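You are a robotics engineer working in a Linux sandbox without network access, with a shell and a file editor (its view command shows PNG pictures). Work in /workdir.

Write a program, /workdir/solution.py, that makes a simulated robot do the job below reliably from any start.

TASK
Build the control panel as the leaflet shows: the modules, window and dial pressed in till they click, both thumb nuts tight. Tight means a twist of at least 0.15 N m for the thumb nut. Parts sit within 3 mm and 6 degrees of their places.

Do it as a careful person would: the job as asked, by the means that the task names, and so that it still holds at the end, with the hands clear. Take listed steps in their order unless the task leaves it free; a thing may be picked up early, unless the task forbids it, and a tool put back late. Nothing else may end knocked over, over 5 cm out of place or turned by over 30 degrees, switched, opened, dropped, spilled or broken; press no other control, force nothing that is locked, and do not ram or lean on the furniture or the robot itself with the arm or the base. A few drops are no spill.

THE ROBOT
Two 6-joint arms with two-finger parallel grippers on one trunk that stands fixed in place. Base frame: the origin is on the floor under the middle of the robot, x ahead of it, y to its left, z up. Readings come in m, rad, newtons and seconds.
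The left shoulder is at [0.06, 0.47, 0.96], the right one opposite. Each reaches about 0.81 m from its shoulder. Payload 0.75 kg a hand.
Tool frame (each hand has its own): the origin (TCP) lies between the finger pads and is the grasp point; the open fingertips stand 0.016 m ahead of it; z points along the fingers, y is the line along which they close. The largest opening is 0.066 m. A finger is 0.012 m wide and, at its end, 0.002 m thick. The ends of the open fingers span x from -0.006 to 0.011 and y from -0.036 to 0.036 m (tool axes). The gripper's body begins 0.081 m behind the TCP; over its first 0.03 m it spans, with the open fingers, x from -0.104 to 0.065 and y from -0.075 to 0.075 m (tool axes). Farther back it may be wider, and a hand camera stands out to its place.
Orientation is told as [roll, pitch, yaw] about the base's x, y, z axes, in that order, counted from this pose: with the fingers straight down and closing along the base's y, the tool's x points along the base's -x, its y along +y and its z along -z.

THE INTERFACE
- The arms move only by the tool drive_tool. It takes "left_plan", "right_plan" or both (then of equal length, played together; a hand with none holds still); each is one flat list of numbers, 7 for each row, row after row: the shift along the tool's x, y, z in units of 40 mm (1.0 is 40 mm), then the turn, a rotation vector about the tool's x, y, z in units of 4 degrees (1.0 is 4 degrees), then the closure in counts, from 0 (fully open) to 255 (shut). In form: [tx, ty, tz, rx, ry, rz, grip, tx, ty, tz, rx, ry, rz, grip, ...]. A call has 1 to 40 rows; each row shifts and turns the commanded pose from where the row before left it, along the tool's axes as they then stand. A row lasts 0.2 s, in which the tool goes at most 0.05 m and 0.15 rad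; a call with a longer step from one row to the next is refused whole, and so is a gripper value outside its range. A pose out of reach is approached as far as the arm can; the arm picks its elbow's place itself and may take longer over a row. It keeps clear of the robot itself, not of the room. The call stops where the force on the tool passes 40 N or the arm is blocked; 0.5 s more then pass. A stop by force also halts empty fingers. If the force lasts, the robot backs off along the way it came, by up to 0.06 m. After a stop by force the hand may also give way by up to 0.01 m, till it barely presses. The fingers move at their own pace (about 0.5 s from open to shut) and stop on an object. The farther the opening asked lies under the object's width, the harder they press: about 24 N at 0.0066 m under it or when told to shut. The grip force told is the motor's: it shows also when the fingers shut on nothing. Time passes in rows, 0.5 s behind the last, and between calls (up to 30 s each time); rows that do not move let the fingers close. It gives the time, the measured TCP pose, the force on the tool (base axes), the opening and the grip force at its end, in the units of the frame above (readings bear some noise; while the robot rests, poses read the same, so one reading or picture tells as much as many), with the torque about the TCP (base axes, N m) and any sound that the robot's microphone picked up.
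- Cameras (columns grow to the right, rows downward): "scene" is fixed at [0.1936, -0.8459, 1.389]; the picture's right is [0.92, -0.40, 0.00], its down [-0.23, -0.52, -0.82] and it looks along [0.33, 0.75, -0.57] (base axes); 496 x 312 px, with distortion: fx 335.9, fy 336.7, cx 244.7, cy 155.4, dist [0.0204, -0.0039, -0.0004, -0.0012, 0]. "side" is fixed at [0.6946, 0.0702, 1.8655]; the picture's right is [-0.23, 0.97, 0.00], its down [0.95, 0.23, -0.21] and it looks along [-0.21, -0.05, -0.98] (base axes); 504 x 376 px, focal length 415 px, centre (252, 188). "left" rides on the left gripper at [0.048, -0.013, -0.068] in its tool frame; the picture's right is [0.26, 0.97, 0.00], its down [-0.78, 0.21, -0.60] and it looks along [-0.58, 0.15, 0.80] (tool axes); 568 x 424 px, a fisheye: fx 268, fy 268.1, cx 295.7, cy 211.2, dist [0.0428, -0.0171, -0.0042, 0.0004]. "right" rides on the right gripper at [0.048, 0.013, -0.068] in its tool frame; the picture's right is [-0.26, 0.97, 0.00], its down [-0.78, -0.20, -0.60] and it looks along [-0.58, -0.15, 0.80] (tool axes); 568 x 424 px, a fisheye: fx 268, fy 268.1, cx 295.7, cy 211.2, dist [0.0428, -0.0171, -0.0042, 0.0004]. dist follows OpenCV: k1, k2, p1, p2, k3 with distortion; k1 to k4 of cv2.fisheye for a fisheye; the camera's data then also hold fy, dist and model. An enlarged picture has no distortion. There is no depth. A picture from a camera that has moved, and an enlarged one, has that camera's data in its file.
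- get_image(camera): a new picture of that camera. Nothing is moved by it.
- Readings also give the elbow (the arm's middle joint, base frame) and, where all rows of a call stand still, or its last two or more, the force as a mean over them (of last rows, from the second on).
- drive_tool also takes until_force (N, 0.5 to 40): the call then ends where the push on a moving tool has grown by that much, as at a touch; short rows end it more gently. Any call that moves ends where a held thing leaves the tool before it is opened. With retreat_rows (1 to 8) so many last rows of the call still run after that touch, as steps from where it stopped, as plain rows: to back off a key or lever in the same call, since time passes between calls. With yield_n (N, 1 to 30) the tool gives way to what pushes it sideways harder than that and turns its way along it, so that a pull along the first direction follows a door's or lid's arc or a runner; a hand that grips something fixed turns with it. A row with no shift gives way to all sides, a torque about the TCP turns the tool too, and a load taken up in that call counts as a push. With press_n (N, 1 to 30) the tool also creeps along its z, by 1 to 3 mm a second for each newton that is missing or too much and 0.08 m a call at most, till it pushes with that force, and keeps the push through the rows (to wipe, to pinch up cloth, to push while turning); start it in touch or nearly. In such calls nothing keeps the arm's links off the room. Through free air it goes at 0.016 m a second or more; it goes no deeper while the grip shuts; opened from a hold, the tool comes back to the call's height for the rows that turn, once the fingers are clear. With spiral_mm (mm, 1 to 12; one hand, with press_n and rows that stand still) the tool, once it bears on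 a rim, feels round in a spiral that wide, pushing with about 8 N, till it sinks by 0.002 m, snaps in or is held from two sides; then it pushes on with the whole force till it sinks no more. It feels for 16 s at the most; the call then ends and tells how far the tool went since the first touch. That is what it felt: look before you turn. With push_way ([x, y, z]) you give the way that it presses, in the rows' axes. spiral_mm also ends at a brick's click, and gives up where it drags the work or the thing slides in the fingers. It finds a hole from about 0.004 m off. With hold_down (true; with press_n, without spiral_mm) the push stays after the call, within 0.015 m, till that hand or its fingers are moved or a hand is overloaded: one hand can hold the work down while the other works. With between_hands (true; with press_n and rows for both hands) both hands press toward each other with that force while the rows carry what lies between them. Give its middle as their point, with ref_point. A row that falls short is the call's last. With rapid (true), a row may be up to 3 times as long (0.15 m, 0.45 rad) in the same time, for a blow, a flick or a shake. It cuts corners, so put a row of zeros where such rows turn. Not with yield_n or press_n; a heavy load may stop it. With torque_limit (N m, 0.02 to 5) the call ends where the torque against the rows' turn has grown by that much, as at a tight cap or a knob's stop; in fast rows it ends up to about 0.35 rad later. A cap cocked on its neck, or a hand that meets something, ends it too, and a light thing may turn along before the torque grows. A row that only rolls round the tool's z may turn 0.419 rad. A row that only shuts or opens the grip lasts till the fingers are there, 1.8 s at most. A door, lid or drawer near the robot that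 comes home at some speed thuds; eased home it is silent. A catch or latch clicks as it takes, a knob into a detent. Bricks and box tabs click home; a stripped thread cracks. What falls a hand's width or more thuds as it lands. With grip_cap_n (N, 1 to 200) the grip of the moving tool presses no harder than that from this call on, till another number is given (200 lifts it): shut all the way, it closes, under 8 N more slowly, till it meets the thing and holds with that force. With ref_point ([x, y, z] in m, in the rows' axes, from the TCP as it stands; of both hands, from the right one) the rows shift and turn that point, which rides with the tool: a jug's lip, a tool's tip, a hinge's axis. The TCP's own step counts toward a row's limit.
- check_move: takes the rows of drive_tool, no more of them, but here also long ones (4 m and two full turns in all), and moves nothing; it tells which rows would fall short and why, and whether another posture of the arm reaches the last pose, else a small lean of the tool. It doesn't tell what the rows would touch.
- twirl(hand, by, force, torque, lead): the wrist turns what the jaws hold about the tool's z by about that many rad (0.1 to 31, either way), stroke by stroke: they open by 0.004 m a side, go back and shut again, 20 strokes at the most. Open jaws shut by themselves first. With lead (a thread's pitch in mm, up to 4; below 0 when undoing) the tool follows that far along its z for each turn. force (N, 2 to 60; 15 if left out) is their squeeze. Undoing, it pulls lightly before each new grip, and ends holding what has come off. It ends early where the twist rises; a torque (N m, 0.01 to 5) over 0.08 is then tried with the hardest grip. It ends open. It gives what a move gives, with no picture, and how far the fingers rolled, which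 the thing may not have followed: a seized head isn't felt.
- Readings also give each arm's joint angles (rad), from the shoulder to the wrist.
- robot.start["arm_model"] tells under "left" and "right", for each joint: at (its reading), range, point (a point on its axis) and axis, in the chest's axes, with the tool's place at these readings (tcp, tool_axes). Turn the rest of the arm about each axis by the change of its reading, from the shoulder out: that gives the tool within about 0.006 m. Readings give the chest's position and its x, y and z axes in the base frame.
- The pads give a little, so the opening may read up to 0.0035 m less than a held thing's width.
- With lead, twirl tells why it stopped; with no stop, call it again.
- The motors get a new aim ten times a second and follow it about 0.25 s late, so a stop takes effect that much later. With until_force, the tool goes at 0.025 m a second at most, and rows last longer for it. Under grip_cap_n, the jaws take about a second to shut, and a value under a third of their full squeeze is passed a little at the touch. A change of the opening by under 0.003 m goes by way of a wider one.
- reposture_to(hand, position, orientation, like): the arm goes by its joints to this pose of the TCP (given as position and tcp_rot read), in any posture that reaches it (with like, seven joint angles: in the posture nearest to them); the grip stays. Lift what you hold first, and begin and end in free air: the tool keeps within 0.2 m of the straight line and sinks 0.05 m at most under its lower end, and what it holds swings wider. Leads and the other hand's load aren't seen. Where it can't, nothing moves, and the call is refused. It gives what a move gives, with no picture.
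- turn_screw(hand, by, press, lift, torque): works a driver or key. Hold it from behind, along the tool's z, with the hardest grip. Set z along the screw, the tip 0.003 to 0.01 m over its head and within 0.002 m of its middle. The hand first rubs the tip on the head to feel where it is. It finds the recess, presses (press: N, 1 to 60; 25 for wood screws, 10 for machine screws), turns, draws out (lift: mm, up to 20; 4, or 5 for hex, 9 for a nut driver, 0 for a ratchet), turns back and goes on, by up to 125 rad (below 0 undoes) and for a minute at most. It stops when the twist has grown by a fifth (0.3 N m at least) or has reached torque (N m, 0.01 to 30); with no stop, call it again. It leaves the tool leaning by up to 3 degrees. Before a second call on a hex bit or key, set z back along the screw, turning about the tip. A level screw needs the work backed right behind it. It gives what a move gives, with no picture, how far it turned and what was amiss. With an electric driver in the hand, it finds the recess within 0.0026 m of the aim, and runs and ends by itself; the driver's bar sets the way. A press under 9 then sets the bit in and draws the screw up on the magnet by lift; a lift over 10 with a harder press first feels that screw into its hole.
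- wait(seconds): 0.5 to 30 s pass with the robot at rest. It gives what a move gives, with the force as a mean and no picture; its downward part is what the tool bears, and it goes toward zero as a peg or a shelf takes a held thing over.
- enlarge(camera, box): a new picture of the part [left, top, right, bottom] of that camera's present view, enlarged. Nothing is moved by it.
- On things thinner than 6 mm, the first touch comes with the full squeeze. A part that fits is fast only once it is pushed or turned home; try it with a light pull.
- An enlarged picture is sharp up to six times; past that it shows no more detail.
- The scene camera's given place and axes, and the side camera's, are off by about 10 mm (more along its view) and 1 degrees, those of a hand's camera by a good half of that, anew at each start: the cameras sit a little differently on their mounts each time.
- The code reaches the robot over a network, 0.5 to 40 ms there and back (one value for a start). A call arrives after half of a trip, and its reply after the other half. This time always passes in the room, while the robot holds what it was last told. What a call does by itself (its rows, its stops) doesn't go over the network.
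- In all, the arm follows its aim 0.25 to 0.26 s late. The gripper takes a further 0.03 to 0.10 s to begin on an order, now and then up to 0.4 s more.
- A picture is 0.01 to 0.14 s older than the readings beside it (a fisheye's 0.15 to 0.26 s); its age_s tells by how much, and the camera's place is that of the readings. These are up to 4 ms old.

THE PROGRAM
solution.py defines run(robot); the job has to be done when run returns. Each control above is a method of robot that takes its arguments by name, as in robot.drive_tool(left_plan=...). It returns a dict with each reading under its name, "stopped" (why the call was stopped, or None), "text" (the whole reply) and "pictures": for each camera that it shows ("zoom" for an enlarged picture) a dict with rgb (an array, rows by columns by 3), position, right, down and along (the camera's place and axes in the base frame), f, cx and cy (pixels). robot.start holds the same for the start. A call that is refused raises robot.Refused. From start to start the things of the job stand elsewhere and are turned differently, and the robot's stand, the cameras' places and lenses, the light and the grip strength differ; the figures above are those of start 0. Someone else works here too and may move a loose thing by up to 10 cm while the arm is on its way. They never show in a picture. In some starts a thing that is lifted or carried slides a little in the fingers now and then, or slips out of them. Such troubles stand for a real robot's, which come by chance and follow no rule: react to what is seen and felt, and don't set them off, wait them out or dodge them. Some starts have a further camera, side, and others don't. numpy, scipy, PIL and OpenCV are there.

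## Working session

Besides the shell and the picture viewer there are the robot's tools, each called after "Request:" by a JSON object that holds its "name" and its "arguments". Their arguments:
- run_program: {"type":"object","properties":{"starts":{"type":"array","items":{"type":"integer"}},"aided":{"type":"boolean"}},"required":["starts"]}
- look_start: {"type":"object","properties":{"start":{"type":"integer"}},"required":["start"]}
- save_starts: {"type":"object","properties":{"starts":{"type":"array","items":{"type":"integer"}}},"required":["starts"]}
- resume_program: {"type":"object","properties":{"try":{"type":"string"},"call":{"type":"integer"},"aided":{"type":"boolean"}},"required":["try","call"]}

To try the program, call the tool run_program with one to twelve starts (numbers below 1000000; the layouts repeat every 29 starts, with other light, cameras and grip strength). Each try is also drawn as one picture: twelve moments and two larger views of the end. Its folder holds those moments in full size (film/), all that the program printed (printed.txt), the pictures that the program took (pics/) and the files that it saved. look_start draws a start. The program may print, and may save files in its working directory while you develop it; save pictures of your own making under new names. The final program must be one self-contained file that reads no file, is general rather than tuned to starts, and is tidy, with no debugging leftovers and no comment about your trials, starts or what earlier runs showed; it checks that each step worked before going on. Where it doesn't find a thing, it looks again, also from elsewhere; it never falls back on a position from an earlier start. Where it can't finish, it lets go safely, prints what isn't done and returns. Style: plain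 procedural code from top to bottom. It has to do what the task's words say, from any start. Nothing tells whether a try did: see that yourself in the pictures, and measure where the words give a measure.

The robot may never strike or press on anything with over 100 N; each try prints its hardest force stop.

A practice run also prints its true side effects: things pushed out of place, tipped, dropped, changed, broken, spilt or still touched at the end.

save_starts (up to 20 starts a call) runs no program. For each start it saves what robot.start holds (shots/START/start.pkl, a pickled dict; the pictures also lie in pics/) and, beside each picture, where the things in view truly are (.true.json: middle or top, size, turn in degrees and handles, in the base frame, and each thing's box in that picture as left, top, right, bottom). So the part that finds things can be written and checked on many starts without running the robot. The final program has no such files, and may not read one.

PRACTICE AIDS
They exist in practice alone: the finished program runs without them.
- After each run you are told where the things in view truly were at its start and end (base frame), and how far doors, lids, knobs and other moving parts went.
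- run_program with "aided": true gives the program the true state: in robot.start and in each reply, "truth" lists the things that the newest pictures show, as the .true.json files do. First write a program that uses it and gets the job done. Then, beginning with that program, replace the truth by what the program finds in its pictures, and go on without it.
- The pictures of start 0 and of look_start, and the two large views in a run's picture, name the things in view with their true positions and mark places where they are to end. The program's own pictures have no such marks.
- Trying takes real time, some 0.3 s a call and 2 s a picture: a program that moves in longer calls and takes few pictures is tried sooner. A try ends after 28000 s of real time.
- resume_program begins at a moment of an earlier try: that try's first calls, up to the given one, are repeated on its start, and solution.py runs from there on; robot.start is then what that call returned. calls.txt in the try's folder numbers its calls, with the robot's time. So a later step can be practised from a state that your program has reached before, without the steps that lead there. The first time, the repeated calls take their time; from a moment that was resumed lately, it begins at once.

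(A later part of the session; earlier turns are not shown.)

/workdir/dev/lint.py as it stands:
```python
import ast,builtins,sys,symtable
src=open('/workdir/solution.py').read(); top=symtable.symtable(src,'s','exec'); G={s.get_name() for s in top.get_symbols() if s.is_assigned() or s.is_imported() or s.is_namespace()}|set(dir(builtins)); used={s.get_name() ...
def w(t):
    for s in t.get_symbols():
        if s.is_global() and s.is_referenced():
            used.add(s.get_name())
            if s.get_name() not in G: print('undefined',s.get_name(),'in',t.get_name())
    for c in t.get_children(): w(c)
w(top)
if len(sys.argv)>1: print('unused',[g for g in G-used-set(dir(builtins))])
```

```bash
cd /workdir; cat src/70_handling.py src/75_nuts.py
```

```text
# ---------------------------------------------------------------- picking up and putting down

def approach(arm, pose, tolerance, *lead_in):
    """Comes down to the pose by way of the heights in lead_in, and corrects its aim till it is within tolerance mm."""
    move(arm, *[shifted(pose, height * MM * Z) for height in (*lead_in, 0.5)], pace=0.4, rest=1)
    blocked = 0
    for attempt in range(6):
        miss = difference(pose, tool_pose(arm))[:3] / MM
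        note("  approach", miss, np.round(arm["lag"] * 1e3))
        if np.hypot(*miss[:2]) < tolerance + 0.1 * attempt and abs(miss[2]) < 1.3 + 0.2 * attempt:
            return
        blocked += miss[2] < -3.5
        if blocked > 2:
            raise RuntimeError("something is in the way")
        if np.linalg.norm(miss) > 3.5 or miss[2] > 1.5 or pose[2, 2] > -0.7:
            move(arm, shifted(pose, 0.15 * miss * MM))
        else:
            steer(arm, np.minimum(miss, [9, 9, 0]) * MM)


def relax(arm, rest=0):
    """Leaves the tool where it is, each joint's command in the middle of its play."""
    drive(arm, [arm["angles"] + play_of(arm, tool_pose(arm)).mean(0)], rest)


def lift(arm, height, rest=0):
    pose = tool_pose(arm)
    move(arm, shifted(pose, 2 * MM * Z), shifted(pose, 0.3 * height * Z), shifted(pose, height * Z), pace=0.4, rest=rest)


def lift_off(arm):
    """Takes the load off the fingertips by the shoulder alone, so that they don't scrape."""
    lag = arm["lag"].copy()
    lag[1] = play_of(arm, tool_pose(arm))[0, 1] - 0.008
    drive(arm, [arm["angles"] + lag])


def reach_for(bench, thing, choice):
    """Brings the open fingers to the thing, after a last look at it from just above."""
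    arm = choice["arm"]
    set_gap(arm, max(choice["gap"], 0.025))
    travel(bench, arm, shifted(thing["pose"] @ choice["reach"], 0.035 * Z))
    if thing["seat"] is not None:
        seen = sight_panel(bench, look(arm, carry(thing["pose"] @ choice["reach"], PAD), 0.12))
    else:
        target = carry(thing["pose"] @ choice["reach"], PAD) if is_large(thing) else middle_of(thing)
        view, others = look(arm, target, min(thing["model"]["radius"], 0.1) + 0.02), neighbours(bench, thing, thing["pose"])
        score, pose = recognise(view, thing, [shifted(thing["pose"], z * MM * Z) for z in (0, -3, 3)], 9, others)
        note(" hover", score, difference(pose, thing["pose"]) / U)
        show(view, thing["model"], pose, others, score)
        seen = score > (0.68 if is_large(thing) else 0.5)
        thing["pose"] = pose if seen else thing["pose"]
    if not seen:
        raise RuntimeError(f"the {thing['name']} isn't where it was")
    set_gap(arm, choice["gap"])
    approach(arm, thing["pose"] @ choice["reach"], 1.2, 25)


def grasp(bench, thing, choice):
    arm = choice["arm"]
    reach_for(bench, thing, choice)
    set_gap(arm, 0)
    drive(arm, [], 3)
    note(" gap", arm["gap"] / MM, choice["width"] / MM)
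    if not choice["width"] - 4 * MM < arm["gap"] < choice["width"] + 6 * MM:
        release(bench, arm, choice["gap"])
        raise RuntimeError(f"the fingers missed the {thing['name']}")


def release(bench, arm, gap):
    """Opens the fingers where they are, and lifts them clear."""
    hold, bench["hold"] = bench["hold"], None
    relax(arm)
    if hold:
        hold["thing"]["pose"] = tool_pose(arm) @ inverse(hold["grip"])
    set_gap(arm, gap)
    drive(arm, [], 3)
    lift(arm, 0.035)


def check_hold(bench):
    """Measures how the thing lies in the fingers. It may slide and pivot between the pads, and seldom cants."""
    hold = bench["hold"]
    arm, thing = hold["arm"], hold["thing"]
    if arm["gap"] < hold["width"] - 4 * MM:
        raise RuntimeError(f"the {thing['name']} has slipped out of the fingers")
    pad = carry(tool_pose(arm), PAD)
    target = pad if is_large(thing) else carry(tool_pose(arm) @ inverse(hold["grip"]), thing["model"]["middle"])
    view = look(arm, target, min(thing["model"]["radius"], 0.1) + 0.012)
    tool, score, pose = tool_pose(arm), -1, None
    axes = np.kron(np.eye(2), tool[:3, :3])
    for enough, most_pitch, most_cant in ((0.72, 5, 0), (0.66, 50, 0), (0, 45, 30)):
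        angles = sorted(np.mgrid[-most_cant:most_cant + 1:5, -most_pitch:most_pitch + 1:5, :1].reshape(3, -1).T * DEG,
                        key=np.linalg.norm)
        guesses = [tool @ pivoted(angle) @ inverse(hold["grip"]) for angle in angles]
        doubt = spread(4, 8) if most_cant or is_large(thing) else spread([4, 1, 4], [0.7, 5, 0.7])
        result = recognise(view, thing, guesses, 4 + most_pitch / 10, (), axes @ doubt @ axes.T)
        note(" hold", result[0], difference(inverse(tool) @ result[1], inverse(hold["grip"])) / U)
        if result[0] > score + 0.07:
            score, pose = result
        if score > enough:
            break
    show(view, thing["model"], pose, (), score)
    if score < (0.6 if is_large(thing) else 0.42):
        raise RuntimeError(f"the {thing['name']} can't be made out between the fingers")
    thing["pose"], hold["grip"] = pose, inverse(pose) @ tool


def set_down(bench, pose):
    """Puts the held thing down at about that pose."""
    hold = bench["hold"]
    arm, tool = hold["arm"], pose @ hold["grip"]
    move(arm, shifted(tool, 8 * MM * Z), shifted(tool, 4 * MM * Z), shifted(tool, -MM * Z), pace=0.15, rest=1)
    for _ in range(3):
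        before = tool_pose(arm)
        move(arm, shifted(before, -3 * MM * Z))
        if before[2, 3] - tool_pose(arm)[2, 3] < 1.2 * MM:
            break
    note(" set down", difference(tool_pose(arm), tool) / U)
    release(bench, arm, opening(hold["width"], 7))


def let_go(bench):
    """Ends a try that went wrong: puts down what is held, and lifts the hands clear."""
    hold = bench["hold"]
    if hold:
        arm, thing = hold["arm"], hold["thing"]
        thing["pose"] = tool_pose(arm) @ inverse(hold["grip"])
        try:
            relax(arm, rest=2)
            if arm["gap"] > 3 * MM:
                pose = best_stopover(bench, hold)[1]
                travel(bench, arm, shifted(pose @ hold["grip"], 0.02 * Z))
                set_down(bench, pose)
            else:
                middle = middle_of(thing)
                thing["pose"] = resting(thing["model"], thing["pose"][:3, :3], middle, height_map(bench, [thing])[cells(middle)])
        except RuntimeError:
            release(bench, arm, opening(hold["width"], 5))
        bench["hold"] = None
    for arm in bench["arms"]:
        if tool_pose(arm)[2, 3] < bench["station"][2, 3] + 0.06:
            lift(arm, 0.04)


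# ---------------------------------------------------------------- fitting parts to their seats

# How far above its seat a part first meets the socket or the peg that it goes into or over, in mm.
ENTRY = {"circuit board": 22, "selector switch": 4.7, "display": 4.7, "buzzer": 3.9, "coding plug": 4.7, "relay": 4.7,
         "grey button": 9.9, "green button": 9.9, "red button": 9.9, "light ring": 24, "fascia": 15, "thumb nut": 12,
         "dial": 12, "window": 3}
# For the large parts: the radius of the posts, the height of the holes' mouths in the part, and its tipping.
POSTS = {"circuit board": (6, 0, 0.27), "fascia": (3, 10, 0.12)}
ON_SHAFT = ("light ring", "dial")
# Where a small part is tried on its seat after each look, in mm toward the shoulder and sideways.
TRIES = [[(0, 0), (1.7, 0), (-1.7, 0)], [(0, 0), (0.8, 1.7), (0.8, -1.7), (3.3, 0)],
         [(-1, 1.7), (-1, -1.7), (-3.3, 0), (2.6, 1.7), (2.6, -1.7)]]
CLICKING = ("selector switch", "display", "buzzer", "coding plug", "relay", "window", "dial")


def height_over(hold, goal):
    """How far the held thing is above the goal, in mm."""
    return ((tool_pose(hold["arm"]) @ inverse(hold["grip"]))[2, 3] - goal[2, 3]) / MM


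def entry_pose(thing, goal, way, tipping, ahead, height):
    """A large part's pose so many mm along its way and over the posts' tops, tipped so that they dip into its holes."""
    radius, mouth, angle = POSTS[thing["name"]]
    pivot, rotation = (mouth * Z - radius * way * Y) * MM, turn(tipping * angle * way * X)
    return goal @ frame(rotation, pivot - rotation @ pivot + (ahead * way * Y + (ENTRY[thing["name"]] + height) * Z) * MM)


def slide_in(bench, goal):
    """Draws a large part along, tipped, till the posts catch in its holes, then rights and lowers it."""
    hold = bench["hold"]
    arm, thing = hold["arm"], hold["thing"]
    zones = danger_zones(height_map(bench, [thing]))

    def tool_at(way, *place):
        return entry_pose(thing, goal, way, *place) @ hold["grip"]

    way = min((-1, 1), key=lambda way: max(strain(arm, tool_at(way, 1, ahead, 0)) for ahead in (-9, 2))
              + crowding(zones, tool_at(way, 1, 2, 0), hold["width"]))
    if thing["name"] == "circuit board":
        back, beyond, dip = -6.5, 3.5, -4.5
        approach(arm, tool_at(way, 1, 0, 18), 1)
        move(arm, tool_at(way, 1, 0, 7), tool_at(way, 1, back, 5), pace=0.1)
    else:
        back, beyond, dip = -3, 2.5, -2
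        approach(arm, tool_at(way, 1, back - 1, 4), 1.2, 8)
    # Tipping, way and height in mm, and the pushes down and forward in N.
    drawing = [(1, back, 0, 0, 0), *[(1, ahead, dip, 0, 0.5) for ahead in np.linspace(back, beyond, 6)]]
    righting = [(tipping, beyond, min(dip, -3), 1, beyond / 3.5) for tipping in (0.8, 0.6, 0.4, 0.2, 0, -0.12)]
    righting.append((0, beyond - 0.5, -4, 1, 0))
    for stages in (drawing[:2], drawing[2:], righting):
        push(arm, [(tool_at(way, *place), along * way * goal[:3, 1] - down * Z) for *place, down, along in stages])
        note(" slid", way * goal[:2, 1], difference(tool_pose(arm) @ inverse(hold["grip"]), entry_pose(thing, goal, way, stages[-1][0], 0, 0))[:3] / MM, 0)
    return sink(bench, goal, tool_pose(arm), 0.5) < (11 if thing["name"] == "circuit board" else 3.5)


def sink(bench, goal, tool, enough):
    """Lowers the part bit by bit to enough mm over the goal, wriggling it where it is held up. Gives the height reached."""
    hold = bench["hold"]
    arm, name = hold["arm"], hold["thing"]["name"]
    step, radius, load, patience = (3, 1.2, 1, 3) if name in POSTS else (1.2, 0, 0, 0) if name in ON_SHAFT else (1.8, 0.8, 1.1, 3)
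    height, held_up, stalls = height_over(hold, goal), 0, 0
    while height > enough and stalls <= patience and not has_clicked(bench):
        tool = frame(tool[:3, :3], np.where([height < ENTRY[name] - 2] * 2 + [True], tool_pose(arm)[:3, 3], tool[:3, 3]))
        if stalls:
            angles = np.linspace(0, 2 * np.pi, 4 + 2 * stalls)
            push(arm, [(shifted(tool, (radius * stalls * way - step * Z) * MM), stalls * (0.2 * way - load * Z))
                       for way in [*np.c_[np.cos(angles), np.sin(angles), 0 * angles], np.zeros(3)]], 1)
        else:
            steer(arm, 0.8 * difference(tool, tool_pose(arm))[:3] * (height > ENTRY[name] - 0.5) - step * MM * Z)
        before, height = height, height_over(hold, goal)
        note("  down", stalls, difference(tool_pose(arm) @ inverse(hold["grip"]), goal)[:3] / MM - ENTRY[name] * Z)
        held_up = max(held_up + 0.8 * step - (before - height), 0)
        stalls = stalls + 1 if before - height < 0.6 and held_up > 2 else 0
    return height


def feel_in(bench, goal, tries):
    """Tries a small part on its seat here and there, till it goes in."""
    hold = bench["hold"]
    arm, name = hold["arm"], hold["thing"]["name"]
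    inward = toward_shoulder(arm, goal[:3, 3])
    enough = ENTRY[name] - 4.5 if name in ON_SHAFT else 6.5 if name == "thumb nut" else 0.5
    for k, (x, y) in enumerate(tries):
        tool = shifted(goal @ hold["grip"], (x * inward + y * np.cross(Z, inward) + (ENTRY[name] + 2.5 + (name in ON_SHAFT)) * Z) * MM)
        if k:
            lift_off(arm)
            lift(arm, 0.006)
        approach(arm, tool, 0.7, 12, 7, 3)
        height = sink(bench, goal, tool, enough)
        note(" try", name, x, y, "lean", int(np.arccos(-tool[2, 2]) / DEG), height - ENTRY[name], bench["sounds"])
        if name == "dial" and clicks_missing(bench):
            lift(arm, 0.02)
            raise RuntimeError("the selector switch has come loose")
        if height <= max(enough, 0.4 * ENTRY[name]) or has_clicked(bench):
            return True
    return False


def clicks_missing(bench):
    """How many parts have yet to click: a part snaps as it goes home, and pops if it comes out again."""
    return max(0, len(bench["sounds"]) - 2 * bench["sounds"].count("snap"))


def has_clicked(bench):
    return "due" in bench["sounds"] and not clicks_missing(bench)


def tap(bench, thing):
    """Presses a part in its seat with the fingertips, ever harder till it is heard. They straddle the selector's shaft."""
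    straddling = thing["model"] is SELECTOR
    ring = [ring for ring in things_named(bench, "light ring") if straddling and is_near(ring, middle_of(thing), 0.01)]
    top = (12 + 10 * len(ring)) * MM if straddling else thing["model"]["size"][2]
    target = dict(thing, pinches=[((0, 0, top / MM + 4), ANY_WAY, 9 * straddling, 0)], failed=[])
    choice = best_grip(bench, target, np.zeros((2, 1)), danger_zones(height_map(bench, [thing, *ring])))
    note(" tap", thing["name"], choice["cost"])
    if choice["cost"] >= 80:
        raise RuntimeError(f"there is no way to press the {thing['name']}")
    arm, reach = choice["arm"], choice["reach"]
    # The soft arm pushes outward as it pushes down, so its way slants inward.
    way = (0.35 * toward_shoulder(arm, middle_of(thing)) - Z) * MM
    lowest = carry(reach, np.array([4 - np.clip(50 * reach[2, 0], -5, 5), 0, 15]) * MM)
    reach = shifted(reach, top * Z - lowest - 7 * way @ thing["pose"][:3, :3])
    heard = len(bench["sounds"])
    reach_for(bench, thing, dict(choice, reach=reach, gap=18 * MM * straddling))
    push(arm, [(shifted(tool_pose(arm), 1.5 * way), np.zeros(3))])
    step = np.linalg.solve(chain(arm, arm["angles"])[1], np.r_[way, 0, 0, 0])
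    for size in [0.8] * 16 + [2] * 5:
        if len(bench["sounds"]) == heard:
            drive(arm, [arm["angles"] + arm["lag"] + size * step])
            note("  press", difference(tool_pose(arm), thing["pose"] @ reach)[:3] / MM - 7 * way / MM, np.round(arm["lag"] * 1e3))
    lift_off(arm)
    lift(arm, 0.035)


def goals_of(bench, thing, seat):
    """The poses in which the thing sits right on the seat."""
    goal = bench["things"][0]["pose"] @ seat
    return np.array([reoriented(thing["model"], goal, (goal @ other)[:3, :3]) for other in thing["alike"]])


def hover_over(thing, goal, grip, height=32):
    """The tool's pose so many mm over the seat's entry, drawn back till the camera sees the seat past the part."""
    tool = goal @ grip
    return shifted(tool, ((ENTRY[thing["name"]] + height) * Z - 0.4 * height * unit(tool[:3, 0] * [1, 1, 0])) * MM)


def put_in_seat(bench, seat, which):
    """Brings the held part into its seat, and presses it home."""
    hold = bench["hold"]
    arm, thing = hold["arm"], hold["thing"]
    name = thing["name"]
    for attempt, tries in enumerate(TRIES[:1] if is_large(thing) else TRIES):
        over = hover_over(thing, goals_of(bench, thing, seat)[which], hold["grip"])
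        if attempt:
            lift(arm, 0.015)
            move(arm, over, rest=2)
        else:
            travel(bench, arm, over)
        check_hold(bench)
        if not is_large(thing) and not sight_panel(bench, look(arm, goals_of(bench, thing, seat)[0][:3, 3], 0.11)):
            raise RuntimeError("the panel isn't where it was")
        goal = goals_of(bench, thing, seat)[which]
        if goal[2, 2] < 0:
            which, upright = which - 1, goals_of(bench, thing, seat)[which - 1]
            goal, hold["grip"] = upright, inverse(upright) @ goal @ hold["grip"]
        if slide_in(bench, goal) if is_large(thing) else feel_in(bench, goal, tries):
            break
        truth(arm, name)
    else:
        raise RuntimeError(f"the {name} doesn't go into its seat")
    release(bench, arm, opening(hold["width"], 3))
    if name in ON_SHAFT:
        thing["pose"] = goal
    truth(arm, name)


def is_on_panel(bench, thing):
    return (np.abs(carry(inverse(bench["things"][0]["pose"]), middle_of(thing))[:2]) < [0.17, 0.07]).all()


def plan_grip(bench, thing, goals):
    thing["origin"] = thing["pose"]
    choice, stops = plan_route(bench, thing, goals)
    if choice["cost"] >= 80:
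        raise RuntimeError(f"there is no way to grip the {thing['name']}")
    reach = thing["pose"] @ choice["reach"]
    note(" plan", choice["arm"]["name"], choice["cost"], "lean", np.arccos(min(1, -reach[2, 2])) / DEG, "width", choice["width"] / MM, "stretch", stretch(choice["arm"], reach) / MM)
    return dict(choice, thing=thing, stops=stops)


def pick_up(bench, hold):
    """Grips and lifts the thing. The grip counts as failed till the thing has been put down well."""
    thing = hold["thing"]
    thing["failed"].append((thing["pose"] @ hold["reach"])[:3, :3])
    grasp(bench, thing, hold)
    thing["handled"], bench["hold"] = True, hold
    lift(hold["arm"], 0.03, 2)
    check_hold(bench)


def put_down(bench, pose):
    hold = bench["hold"]
    travel(bench, hold["arm"], shifted(pose @ hold["grip"], 0.02 * Z))
    check_hold(bench)
    set_down(bench, pose)
    hold["thing"]["failed"].pop()


def put_aside(bench, thing):
    """Takes the thing to a free place on the mat."""
    hold = plan_grip(bench, thing, thing["pose"][None])
    pick_up(bench, hold)
    put_down(bench, best_stopover(bench, hold)[1])


def carry_toward_seat(bench, thing, seat):
    """Takes the part into its seat, or to the next stopover on the way."""
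    hold = plan_grip(bench, thing, goals_of(bench, thing, seat))
    arm, goal = hold["arm"], goals_of(bench, thing, seat)[0]
    hides_panel = is_large(thing) and is_on_panel(bench, thing)
    if is_large(thing) and not hides_panel and strain(arm, goal @ hold["grip"]) < 15:
        set_gap(arm, FULL_GAP)
        travel(bench, arm, hover_over(thing, goal, hold["grip"], 110))
        if not sight_panel(bench, look(arm, goal[:3, 3], 0.2)):
            raise RuntimeError("the panel isn't where it was")
    pick_up(bench, hold)
    zones = danger_zones(height_map(bench, [thing]))
    (cost,), (which,) = seating_costs(arm, thing, goals_of(bench, thing, seat), hold["grip"][None], [hold["width"]], zones)
    detour, pose = best_stopover(bench, hold)
    note(" seat cost", cost, "detour", detour)
    if cost < detour + 1.5 and not hides_panel:
        put_in_seat(bench, seat, which)
        thing["failed"].pop()
    else:
        put_down(bench, pose)


# ---------------------------------------------------------------- the thumb nuts

STROKE = 2.75
UPRIGHT_SPAN = 0.565
TIGHT = 0.18


def on_axis(arm, axis, twist, spot):
    """The tool's pose with a spot of its own at that point of the nut's axis, and as upright as the reach allows."""
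    outward = (axis - arm["shoulder"]) * [1, 1, 0]
    lean = np.cross(-Z, unit(outward)) * max(0, np.linalg.norm(outward) - UPRIGHT_SPAN - 3 * MM) / TOOL_LENGTH
    pose = posed(arm, axis, lean, twist)
    return shifted(pose, axis - carry(pose, spot))


def grip_nut(bench, arm, nut):
    """Looks where the nut is now, and shuts the fingers on it. Gives the point of its axis between the pads."""
    view = look(arm, middle_of(nut), 0.035)
    score, pose = recognise(view, nut, [frame(None, nut["pose"][:3, 3] + z * MM * Z) for z in (0, -3, 3)], 9)
    note(" nut", score, pose[:3, 3] / MM)
    show(view, NUT, pose, (), score)
    if score < 0.5:
        raise RuntimeError("the thumb nut can't be made out on its stud")
    place_panel(bench, shifted(bench["things"][0]["pose"], (pose[:3, 3] - nut["pose"][:3, 3]) * [1, 1, 0]))
    nut["pose"] = shifted(pose, max(0, bench["things"][0]["pose"][2, 3] + 33 * MM - pose[2, 3]) * Z)
    axis = middle_of(nut)
    approach(arm, on_axis(arm, axis, STROKE, PAD - MM * X), 0.8)
    set_gap(arm, 0)
    drive(arm, [], 3)
    if abs(arm["gap"] - 21 * MM) > 3 * MM:
        raise RuntimeError("the fingers missed the thumb nut")
    return axis


def count_high(torques):
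    """How many of the torques exceed the wrist's friction, which most of them show, by a tight nut's twist."""
    return np.sum(np.array(torques) > min(np.median(torques), 0.16) + TIGHT)


def turn_nut(arm, axis, torques):
    """One stroke of the wrist, pressing down so that the panel stays put. Adds the torques that it reads."""
    spot = carry(inverse(tool_pose(arm)), axis) * X + PAD * Z
    axis, twist, rows = carry(tool_pose(arm), spot), STROKE, 3
    while twist > -STROKE:
        twists = np.maximum(twist - 0.265 * np.arange(1, rows + 1), -STROKE)
        reply = push(arm, [(on_axis(arm, axis, twist, spot), -10 * Z) for twist in twists], rapid=True)
        torques.append(reply[arm["name"] + "_torque"][2])
        twist, height = twists[-1], carry(tool_pose(arm), spot)[2]
        note("  turn", twist, (carry(tool_pose(arm), spot) - axis) / MM, torques[-1], arm["gap"] / MM)
        if count_high(torques) >= 3:
            break
        slipping = twist < 1.5 and height < axis[2] - 1.5 * MM
        axis[2], rows = height, 1 if slipping or count_high(torques) else rows
    return twist


def screw_down(bench, nut):
    """Runs the nut down its stud stroke by stroke, till the wrist has felt the twist of a tight nut three times."""
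    arm = min(bench["arms"], key=lambda arm: np.linalg.norm(middle_of(nut) - arm["shoulder"]))
    gap, torques = opening(22 * MM, 7), []
    set_gap(arm, gap)
    travel(bench, arm, on_axis(arm, middle_of(nut) + 0.025 * Z, STROKE, PAD))
    try:
        for _ in range(12):
            axis = grip_nut(bench, arm, nut)
            twist = turn_nut(arm, axis, torques)
            if count_high(torques) >= 3:
                return
            relax(arm)
            set_gap(arm, gap)
            drive(arm, [], 2)
            twists = np.linspace(twist, STROKE, 16)
            push(arm, [(on_axis(arm, axis + 3 * MM * Z, twist, PAD), np.zeros(3)) for twist in twists], 2, rapid=True)
        raise RuntimeError("the thumb nut doesn't get tight")
    finally:
        release(bench, arm, gap)
```

```bash
cd /workdir; cat src/80_job.py dev/log.py build.sh
```

```text
# ---------------------------------------------------------------- sliding the panel into reach

def dragged(pose, stud, shifts):
    """The panel's poses on the way, as one stud is drawn along by each of the shifts and the far end trails it."""
    lever, ways = pose[:3, :3] @ stud, np.linspace(0, shifts, 20, axis=1)
    off = np.arctan2(np.cross(lever, shifts)[:, 2], shifts @ lever)[:, None]
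    yaws = off - 2 * np.arctan(np.tan(off / 2) * np.exp(-np.linalg.norm(ways, axis=2) / 0.31))
    turns = Rotation.from_rotvec(yaws.reshape(-1, 1) * Z).as_matrix().reshape(*yaws.shape, 3, 3)
    poses = np.tile(pose, (*yaws.shape, 1, 1))
    poses[..., :3, :3] = turns @ pose[:3, :3]
    poses[..., :3, 3] += lever + ways - turns @ lever
    return poses


def nut_on(bench, stud):
    spot = carry(bench["things"][0]["pose"], stud + 42 * MM * Z)
    return next((nut for nut in things_named(bench, "thumb nut") if is_near(nut, spot, 0.012)), None)


def best_slide(bench, stud, places, leeway):
    """The slide by this stud that brings the places best into reach: its gain, its poses, and the parts in its way."""
    pose, station = bench["things"][0]["pose"], bench["station"]
    x, y = np.mgrid[-0.252:0.253:0.009, -0.15:0.031:0.005].reshape(2, -1)
    shifts = np.vstack([np.zeros(3), np.c_[x, y, 0 * x] @ station[:3, :3].T])
    paths = dragged(pose, stud, shifts)
    parts = [thing for thing in bench["things"] if thing["seat"] is None and thing["pose"] is not None and not is_large(thing)]
    middles = (np.reshape([middle_of(part) for part in parts], (-1, 3)) - paths[..., None, :3, 3]) @ paths[..., :3, :3]
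    gaps = np.linalg.norm(np.maximum(np.abs(middles[..., :2]) - HOUSING["size"][:2] / 2, 0), axis=-1).min(1)
    in_way = gaps < np.minimum(gaps[0] - MM, [part["model"]["radius"] + 0.01 for part in parts])
    spots = np.vstack([stud, np.array(places) * MM]) @ paths[:, -1, :3, :3].transpose(0, 2, 1) + paths[:, -1, None, :3, 3]
    spans = np.array([np.linalg.norm((spots - arm["shoulder"])[..., :2], axis=2) for arm in bench["arms"]])
    handle = np.maximum(spans[:, :1, 0], spans[:, :, 0]).min(0)
    costs = ((np.maximum(spans.min(0)[:, 1:] - UPRIGHT_SPAN, 0) / leeway) ** 2).mean(1)
    costs += (paths[:, -1, :3, 0] @ station[:3, 1] / 0.3) ** 4 + np.linalg.norm(shifts, axis=1) / 0.2 + 0.4 * in_way.sum(1)
    costs[1:] += (np.maximum(handle[1:] - 0.66, 0) / 0.03) ** 4
    heights = height_map(bench, [thing for thing in bench["things"] if thing["seat"] is not None or not is_large(thing)])
    room = cv2.distanceTransform((np.abs(heights - station[2, 3]) < MM).astype(np.uint8), cv2.DIST_L2, 3) * CELL
    border = rim(HOUSING["solids"][0]["section"], 4 * MM)[0]
    for i in np.argsort(costs):
        margins = room[cells(border @ paths[i, :, :3, :3].transpose(0, 2, 1) + paths[i, :, None, :3, 3])]
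        if (margins >= np.minimum(margins[0] - MM, 6 * MM)).all():
            return {"gain": costs[0] - costs[i], "stud": stud, "path": paths[i],
                    "in way": [part for part, blocking in zip(parts, in_way[i]) if blocking]}


def slide_panel(bench, stud, end):
    """Grips the stud, or the nut that sits loose on it, and slides the panel along by it."""
    housing, nut = bench["things"][0], nut_on(bench, stud)
    shift = (carry(end, stud) - carry(housing["pose"], stud)) * [1, 1, 0]
    housing["pinches"] = [(stud / MM + 45 * Z, ANY_WAY, 22, 0) if nut else (stud / MM + 40 * Z, ANY_WAY, 6, 0)]
    onward = np.array([strain(arm, shifted(housing["pose"], shift) @ grips_of(housing)[0]) for arm in bench["arms"]])
    choice = best_grip(bench, housing, onward, danger_zones(height_map(bench, [housing, nut])))
    if choice["cost"] >= 80:
        raise RuntimeError("the stud is out of reach")
    arm = choice["arm"]
    note(" slide panel", arm["name"], choice["cost"], stud[0], shift / MM, difference(end, housing["pose"]) / U)
    grasp(bench, housing, choice)
    start = tool_pose(arm)
    try:
        move(arm, shifted(start, shift), pace=0.15)
        for force in (1.5, 3, 4.5, 6):
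            miss = (shift - difference(tool_pose(arm), start)[:3]) * [1, 1, 0]
            if np.linalg.norm(miss) > 3 * MM:
                push(arm, [(shifted(start, shift), force * unit(miss))], 2)
    finally:
        shift = difference(tool_pose(arm), start)[:3] * [1, 1, 0]
        place_panel(bench, dragged(housing["pose"], stud, shift[None])[0, -1])
        if nut:
            nut["pose"] = shifted(nut["pose"], shift)
        release(bench, arm, choice["gap"])
    find_panel(bench)
    note(" slid panel", shift / MM, difference(end, housing["pose"]) / U)


def bring_into_reach(bench, places, leeway):
    """Slides the panel till these places on it are handy, after clearing its way."""
    studs = [np.array([x, y, 0]) * MM for x, y in POST_SPOTS]
    studs = [stud for stud in studs if not nut_on(bench, stud) or nut_on(bench, stud)["seat"] is None]
    unfitted = [thing for thing in bench["things"] if thing["seat"] is None and thing["name"] != "thumb nut"]
    if not studs or any(thing["pose"] is not None and is_on_panel(bench, thing) and is_large(thing) for thing in unfitted):
        return
    for _ in range(5):
        slide = max((best_slide(bench, stud, places, leeway) for stud in studs), key=lambda slide: slide["gain"])
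        if slide["gain"] < 0.15:
            break
        bench["lane"] = slide["path"]
        for part in slide["in way"]:
            find(bench, part)
            put_aside(bench, part)
        if not slide["in way"]:
            slide_panel(bench, slide["stud"], slide["path"][-1])
    bench["lane"] = []


# ---------------------------------------------------------------- the job

def is_seated(bench, thing, seat):
    """Whether the part, which has just been looked at, is in its seat; a nut may still be up its stud."""
    if np.linalg.norm(difference(thing["pose"], bench["things"][0]["pose"] @ seat)[:3]) > 0.03:
        return False
    if is_large(thing):
        off = inverse(bench["things"][0]["pose"] @ seat) @ thing["pose"]
        note(" seated?", difference(off, np.eye(4)) / U)
        return abs(yaw_of(off)) < 10 * DEG and np.abs(carry(off, thing["model"]["corners"][::2])[:, 2]).max() < 5 * MM
    view = look(nearest_arm(bench, middle_of(thing)), middle_of(thing), 0.14)
    if not sight_panel(bench, view):
        find_panel(bench)
    goal = min(goals_of(bench, thing, seat), key=lambda goal: np.linalg.norm(difference(thing["pose"], goal)[3:]))
    if thing["name"] == "thumb nut":
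        goal = shifted(goal, np.clip(thing["pose"][2, 3] - goal[2, 3], 0, 6 * MM) * Z)
    sight, miss = unit(middle_of(thing) - view["pose"][:3, 3]), middle_of(thing) - carry(goal, thing["model"]["middle"])
    angles = np.abs(difference(thing["pose"], goal)[3:]) / DEG
    note(" seated?", miss / MM, angles)
    return (np.linalg.norm(miss - 0.55 * (miss @ sight) * sight) < 3 * MM and np.hypot(*angles[:2]) < 8
            and (angles[2] < 4.5 or len(thing["alike"]) >= 24))


def press_home(bench, thing):
    """Presses the part while a click is missing, and again as long as that makes a sound."""
    for _ in range(3):
        heard = len(bench["sounds"])
        if thing["name"] in CLICKING and clicks_missing(bench):
            tap(bench, thing)
        if len(bench["sounds"]) == heard:
            break


def mend_pops(bench, spot):
    """If a fitted part has been heard to pop out, presses the ones that lie open, the nearest to the spot first."""
    covered = panel_top(bench)["model"] is FASCIA
    fitted = [thing for thing in bench["things"] if thing["seat"] is not None and (thing["model"] is SELECTOR or not covered)]
    for thing in sorted(fitted, key=lambda thing: np.linalg.norm(middle_of(thing) - spot)) * 2:
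        try:
            press_home(bench, thing)
        except RuntimeError as trouble:
            recover(bench, trouble)


def is_done(bench, thing, seat):
    """Looks for the part, and if it is in its seat, makes it fast. Tells whether that has come about."""
    name, sounds, spot = thing["name"], bench["sounds"], carry(bench["things"][0]["pose"], seat[:3, 3])
    if has_clicked(bench) or name == "dial" and "snap" in sounds:
        return True
    find(bench, thing)
    if name == "dial" and sounds:
        # The selector switch can't be pressed home through the dial.
        if is_on_panel(bench, thing):
            put_aside(bench, thing)
        mend_pops(bench, spot)
        sounds.clear()
        find(bench, thing)
    if not is_seated(bench, thing, seat):
        return False
    if name == "thumb nut":
        screw_down(bench, thing)
    elif name == "dial":
        tap(bench, thing)
    else:
        press_home(bench, thing)
    return name not in CLICKING or "snap" in sounds


def recover(bench, trouble):
    note("TROUBLE", str(trouble)[:150])
    with suppress(RuntimeError):
        let_go(bench)
        if "panel" in str(trouble):
            find_panel(bench)


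def fit_part(bench, steps):
    """Does the first of these steps of the leaflet, looking and trying again till it is done."""
    name, place = steps[0]
    later = [place for name, place in steps if name != "thumb nut"]
    seat = frame(None, np.array(place) * MM)
    spot = carry(bench["things"][0]["pose"], seat[:3, 3])
    loose = [thing for thing in things_named(bench, name) if thing["seat"] is None]
    thing = min(loose, key=lambda t: 9 if t["pose"] is None else np.linalg.norm(middle_of(t) - spot))
    bench["sounds"][:] = ["due"] * (name in CLICKING and name != "dial")
    for attempt in range(12):
        try:
            note("STEP", 19 - len(steps), name, attempt, "call", calls(bench))
            if name == "thumb nut":
                bring_into_reach(bench, [place, *later], [0.008] + [1 if steps[1][0] == name else 0.05] * len(later))
            elif name == "selector switch" or attempt > 2 and name != "circuit board":
                bring_into_reach(bench, later, 0.06)
            if is_done(bench, thing, seat):
                break
            if name != "dial" or not bench["sounds"]:
                carry_toward_seat(bench, thing, seat)
        except RuntimeError as trouble:
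            recover(bench, trouble)
    else:
        raise LookupError(f"the {name} doesn't get into its seat")
    thing["seat"] = seat
    place_panel(bench, panel_top(bench)["pose"] @ inverse(panel_top(bench)["seat"]))
    if name not in ("dial", "window"):
        mend_pops(bench, spot)
    note("DONE", name, bench["sounds"])


def run(robot):
    robot = Log(robot)
    bench = take_stock(robot)
    find_front(bench)
    # The nut on the robot's left comes first, since there is more room to slide the panel to the right.
    nuts = iter(sorted(POST_SPOTS, key=lambda spot: -spot[0] * bench["things"][0]["pose"][1, 0]))
    steps = [(name, (*next(nuts), place[2]) if name == "thumb nut" else place) for name, place in STEPS]
    for number in ONLY:
        try:
            fit_part(bench, steps[number:])
        except LookupError as trouble:
            note("GIVE UP", trouble)
            if number == 0 or robot.last["time"] > 1500:
                break
    for arm in bench["arms"]:
        park(arm)


import pickle, time, os
np.set_printoptions(precision=2,suppress=True,linewidth=200)
LOG=[]
class Log:
    def __init__(s,robot):
        s.r=robot; s.start=robot.start; s.Refused=robot.Refused; s.f=open('log.pkl','wb'); s.put('start',{},robot.start); s.last=robot.start; s.n=0; s.shown=0; LOG.append(s)
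    def put(s,name,kw,r):
        q={k:(v if k!='pictures' else {c:{a:b for a,b in p.items() if a!='rgb'} for c,p in v.items()}) for k,v in r.items()}
        pickle.dump((name,kw,q,time.time()),s.f); s.f.flush()
    def __getattr__(s,name):
        def f(**kw):
            r=getattr(s.r,name)(**kw); s.put(name,kw,r); s.n+=1
            if 'left_position' in r:
                s.last=r
                x=[l for l in r['text'].split('\n') if l.strip() and not l.startswith(('left_','right_','time','chest','left joints','right joints','stops so far'))]
                if x and name not in('enlarge','get_image'): note('   TEXT',' | '.join(x)[:400])
            return r
        return f
U=np.repeat([MM,DEG],3)
def note(*a): print(LOG[0].n,*[('%.2f'%x if isinstance(x,(float,np.floating)) else ' '.join(str(np.round(x,1)).split()) if isinstance(x,np.ndarray) else x) for x in a],file=open('notes.txt','a'))
def calls(bench):
    b=dict(bench,fixtures=None,arms=[dict(a,robot=None) for a in bench['arms']],things=[{k:v for k,v in t.items() if k not in KINDS[t['name']]} for t in bench['things']])
    pickle.dump(b,open('state%04d.pkl'%LOG[0].n,'wb'))
    return '%d t=%d cpu=%d'%(LOG[0].n,LOG[0].last['time'],time.process_time())
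def show(view,model,pose,others,score):
    pickle.dump((LOG[0].n,[k for k in KINDS if KINDS[k]['model'] is model],pose,[([k for k in KINDS if KINDS[k]['model'] is m][0],p) for m,p in others],score),open('shown.pkl','ab'))
    im=(255*(np.clip(view['smooth'],0,255)/255)**.7).astype(np.uint8)[...,::-1].copy()
    for u in outline(view,model,pose,others,limit=900)['pixels']: cv2.circle(im,tuple(int(x) for x in np.round(u*16)),12,(255,0,255),-1,cv2.LINE_AA,4)
    cv2.putText(im,'%d %.2f'%(LOG[0].n,score),(4,28),0,1,(0,255,255),2); cv2.imwrite('v%04d.jpg'%LOG[0].n,im)
def truth(arm,name):
    if 'truth' not in arm['robot'].start: return
    T=arm['robot'].get_image(camera='side' if 'side' in arm['robot'].start['pictures'] else 'scene')['truth']
    H=[t for t in T if t['name']=='panel housing']; C=[t for t in T if t['name'].replace('push ','').replace(' module','')==name]
    if H and C:
        H=H[0]; t=min(C,key=lambda t:np.linalg.norm(t['centre']-tool_pose(arm)[:3,3])); d=turn(-Z*H['yaw']*DEG)@(np.array(t['centre'])-H['centre'])
        note('   TRUE',name,d[:2]/MM,'foot',(t['foot_top_z'][0]-.749)/MM,'yaw',t['yaw']-H['yaw'],'tilt',t['tilt'],'housing',H['centre'][:2],H['yaw'])
def resume(robot,blob,n,aided):
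    import base64
    b=pickle.loads(base64.b64decode(blob)); robot.n=n
    if aided: robot.start=dict(robot.start,truth=[],pictures={})
    for a in b['arms']: a['robot']=robot
    b['things']=[dict(KINDS[t['name']],**t) for t in b['things']]; K=b['station']
    F=b['fixtures']=ground(K,MAP_SPOTS).astype(np.float32); stamp(F,STATION,K); stamp(F,LEAFLET,K@LEAFLET_STAND); robot.last={'time':0}
    return b
cd /workdir; cat src/*.py dev/log.py > solution.py; echo "ONLY=${1:-range(19)}" >> solution.py; python3 -c "import solution"; python3 dev/lint.py
```

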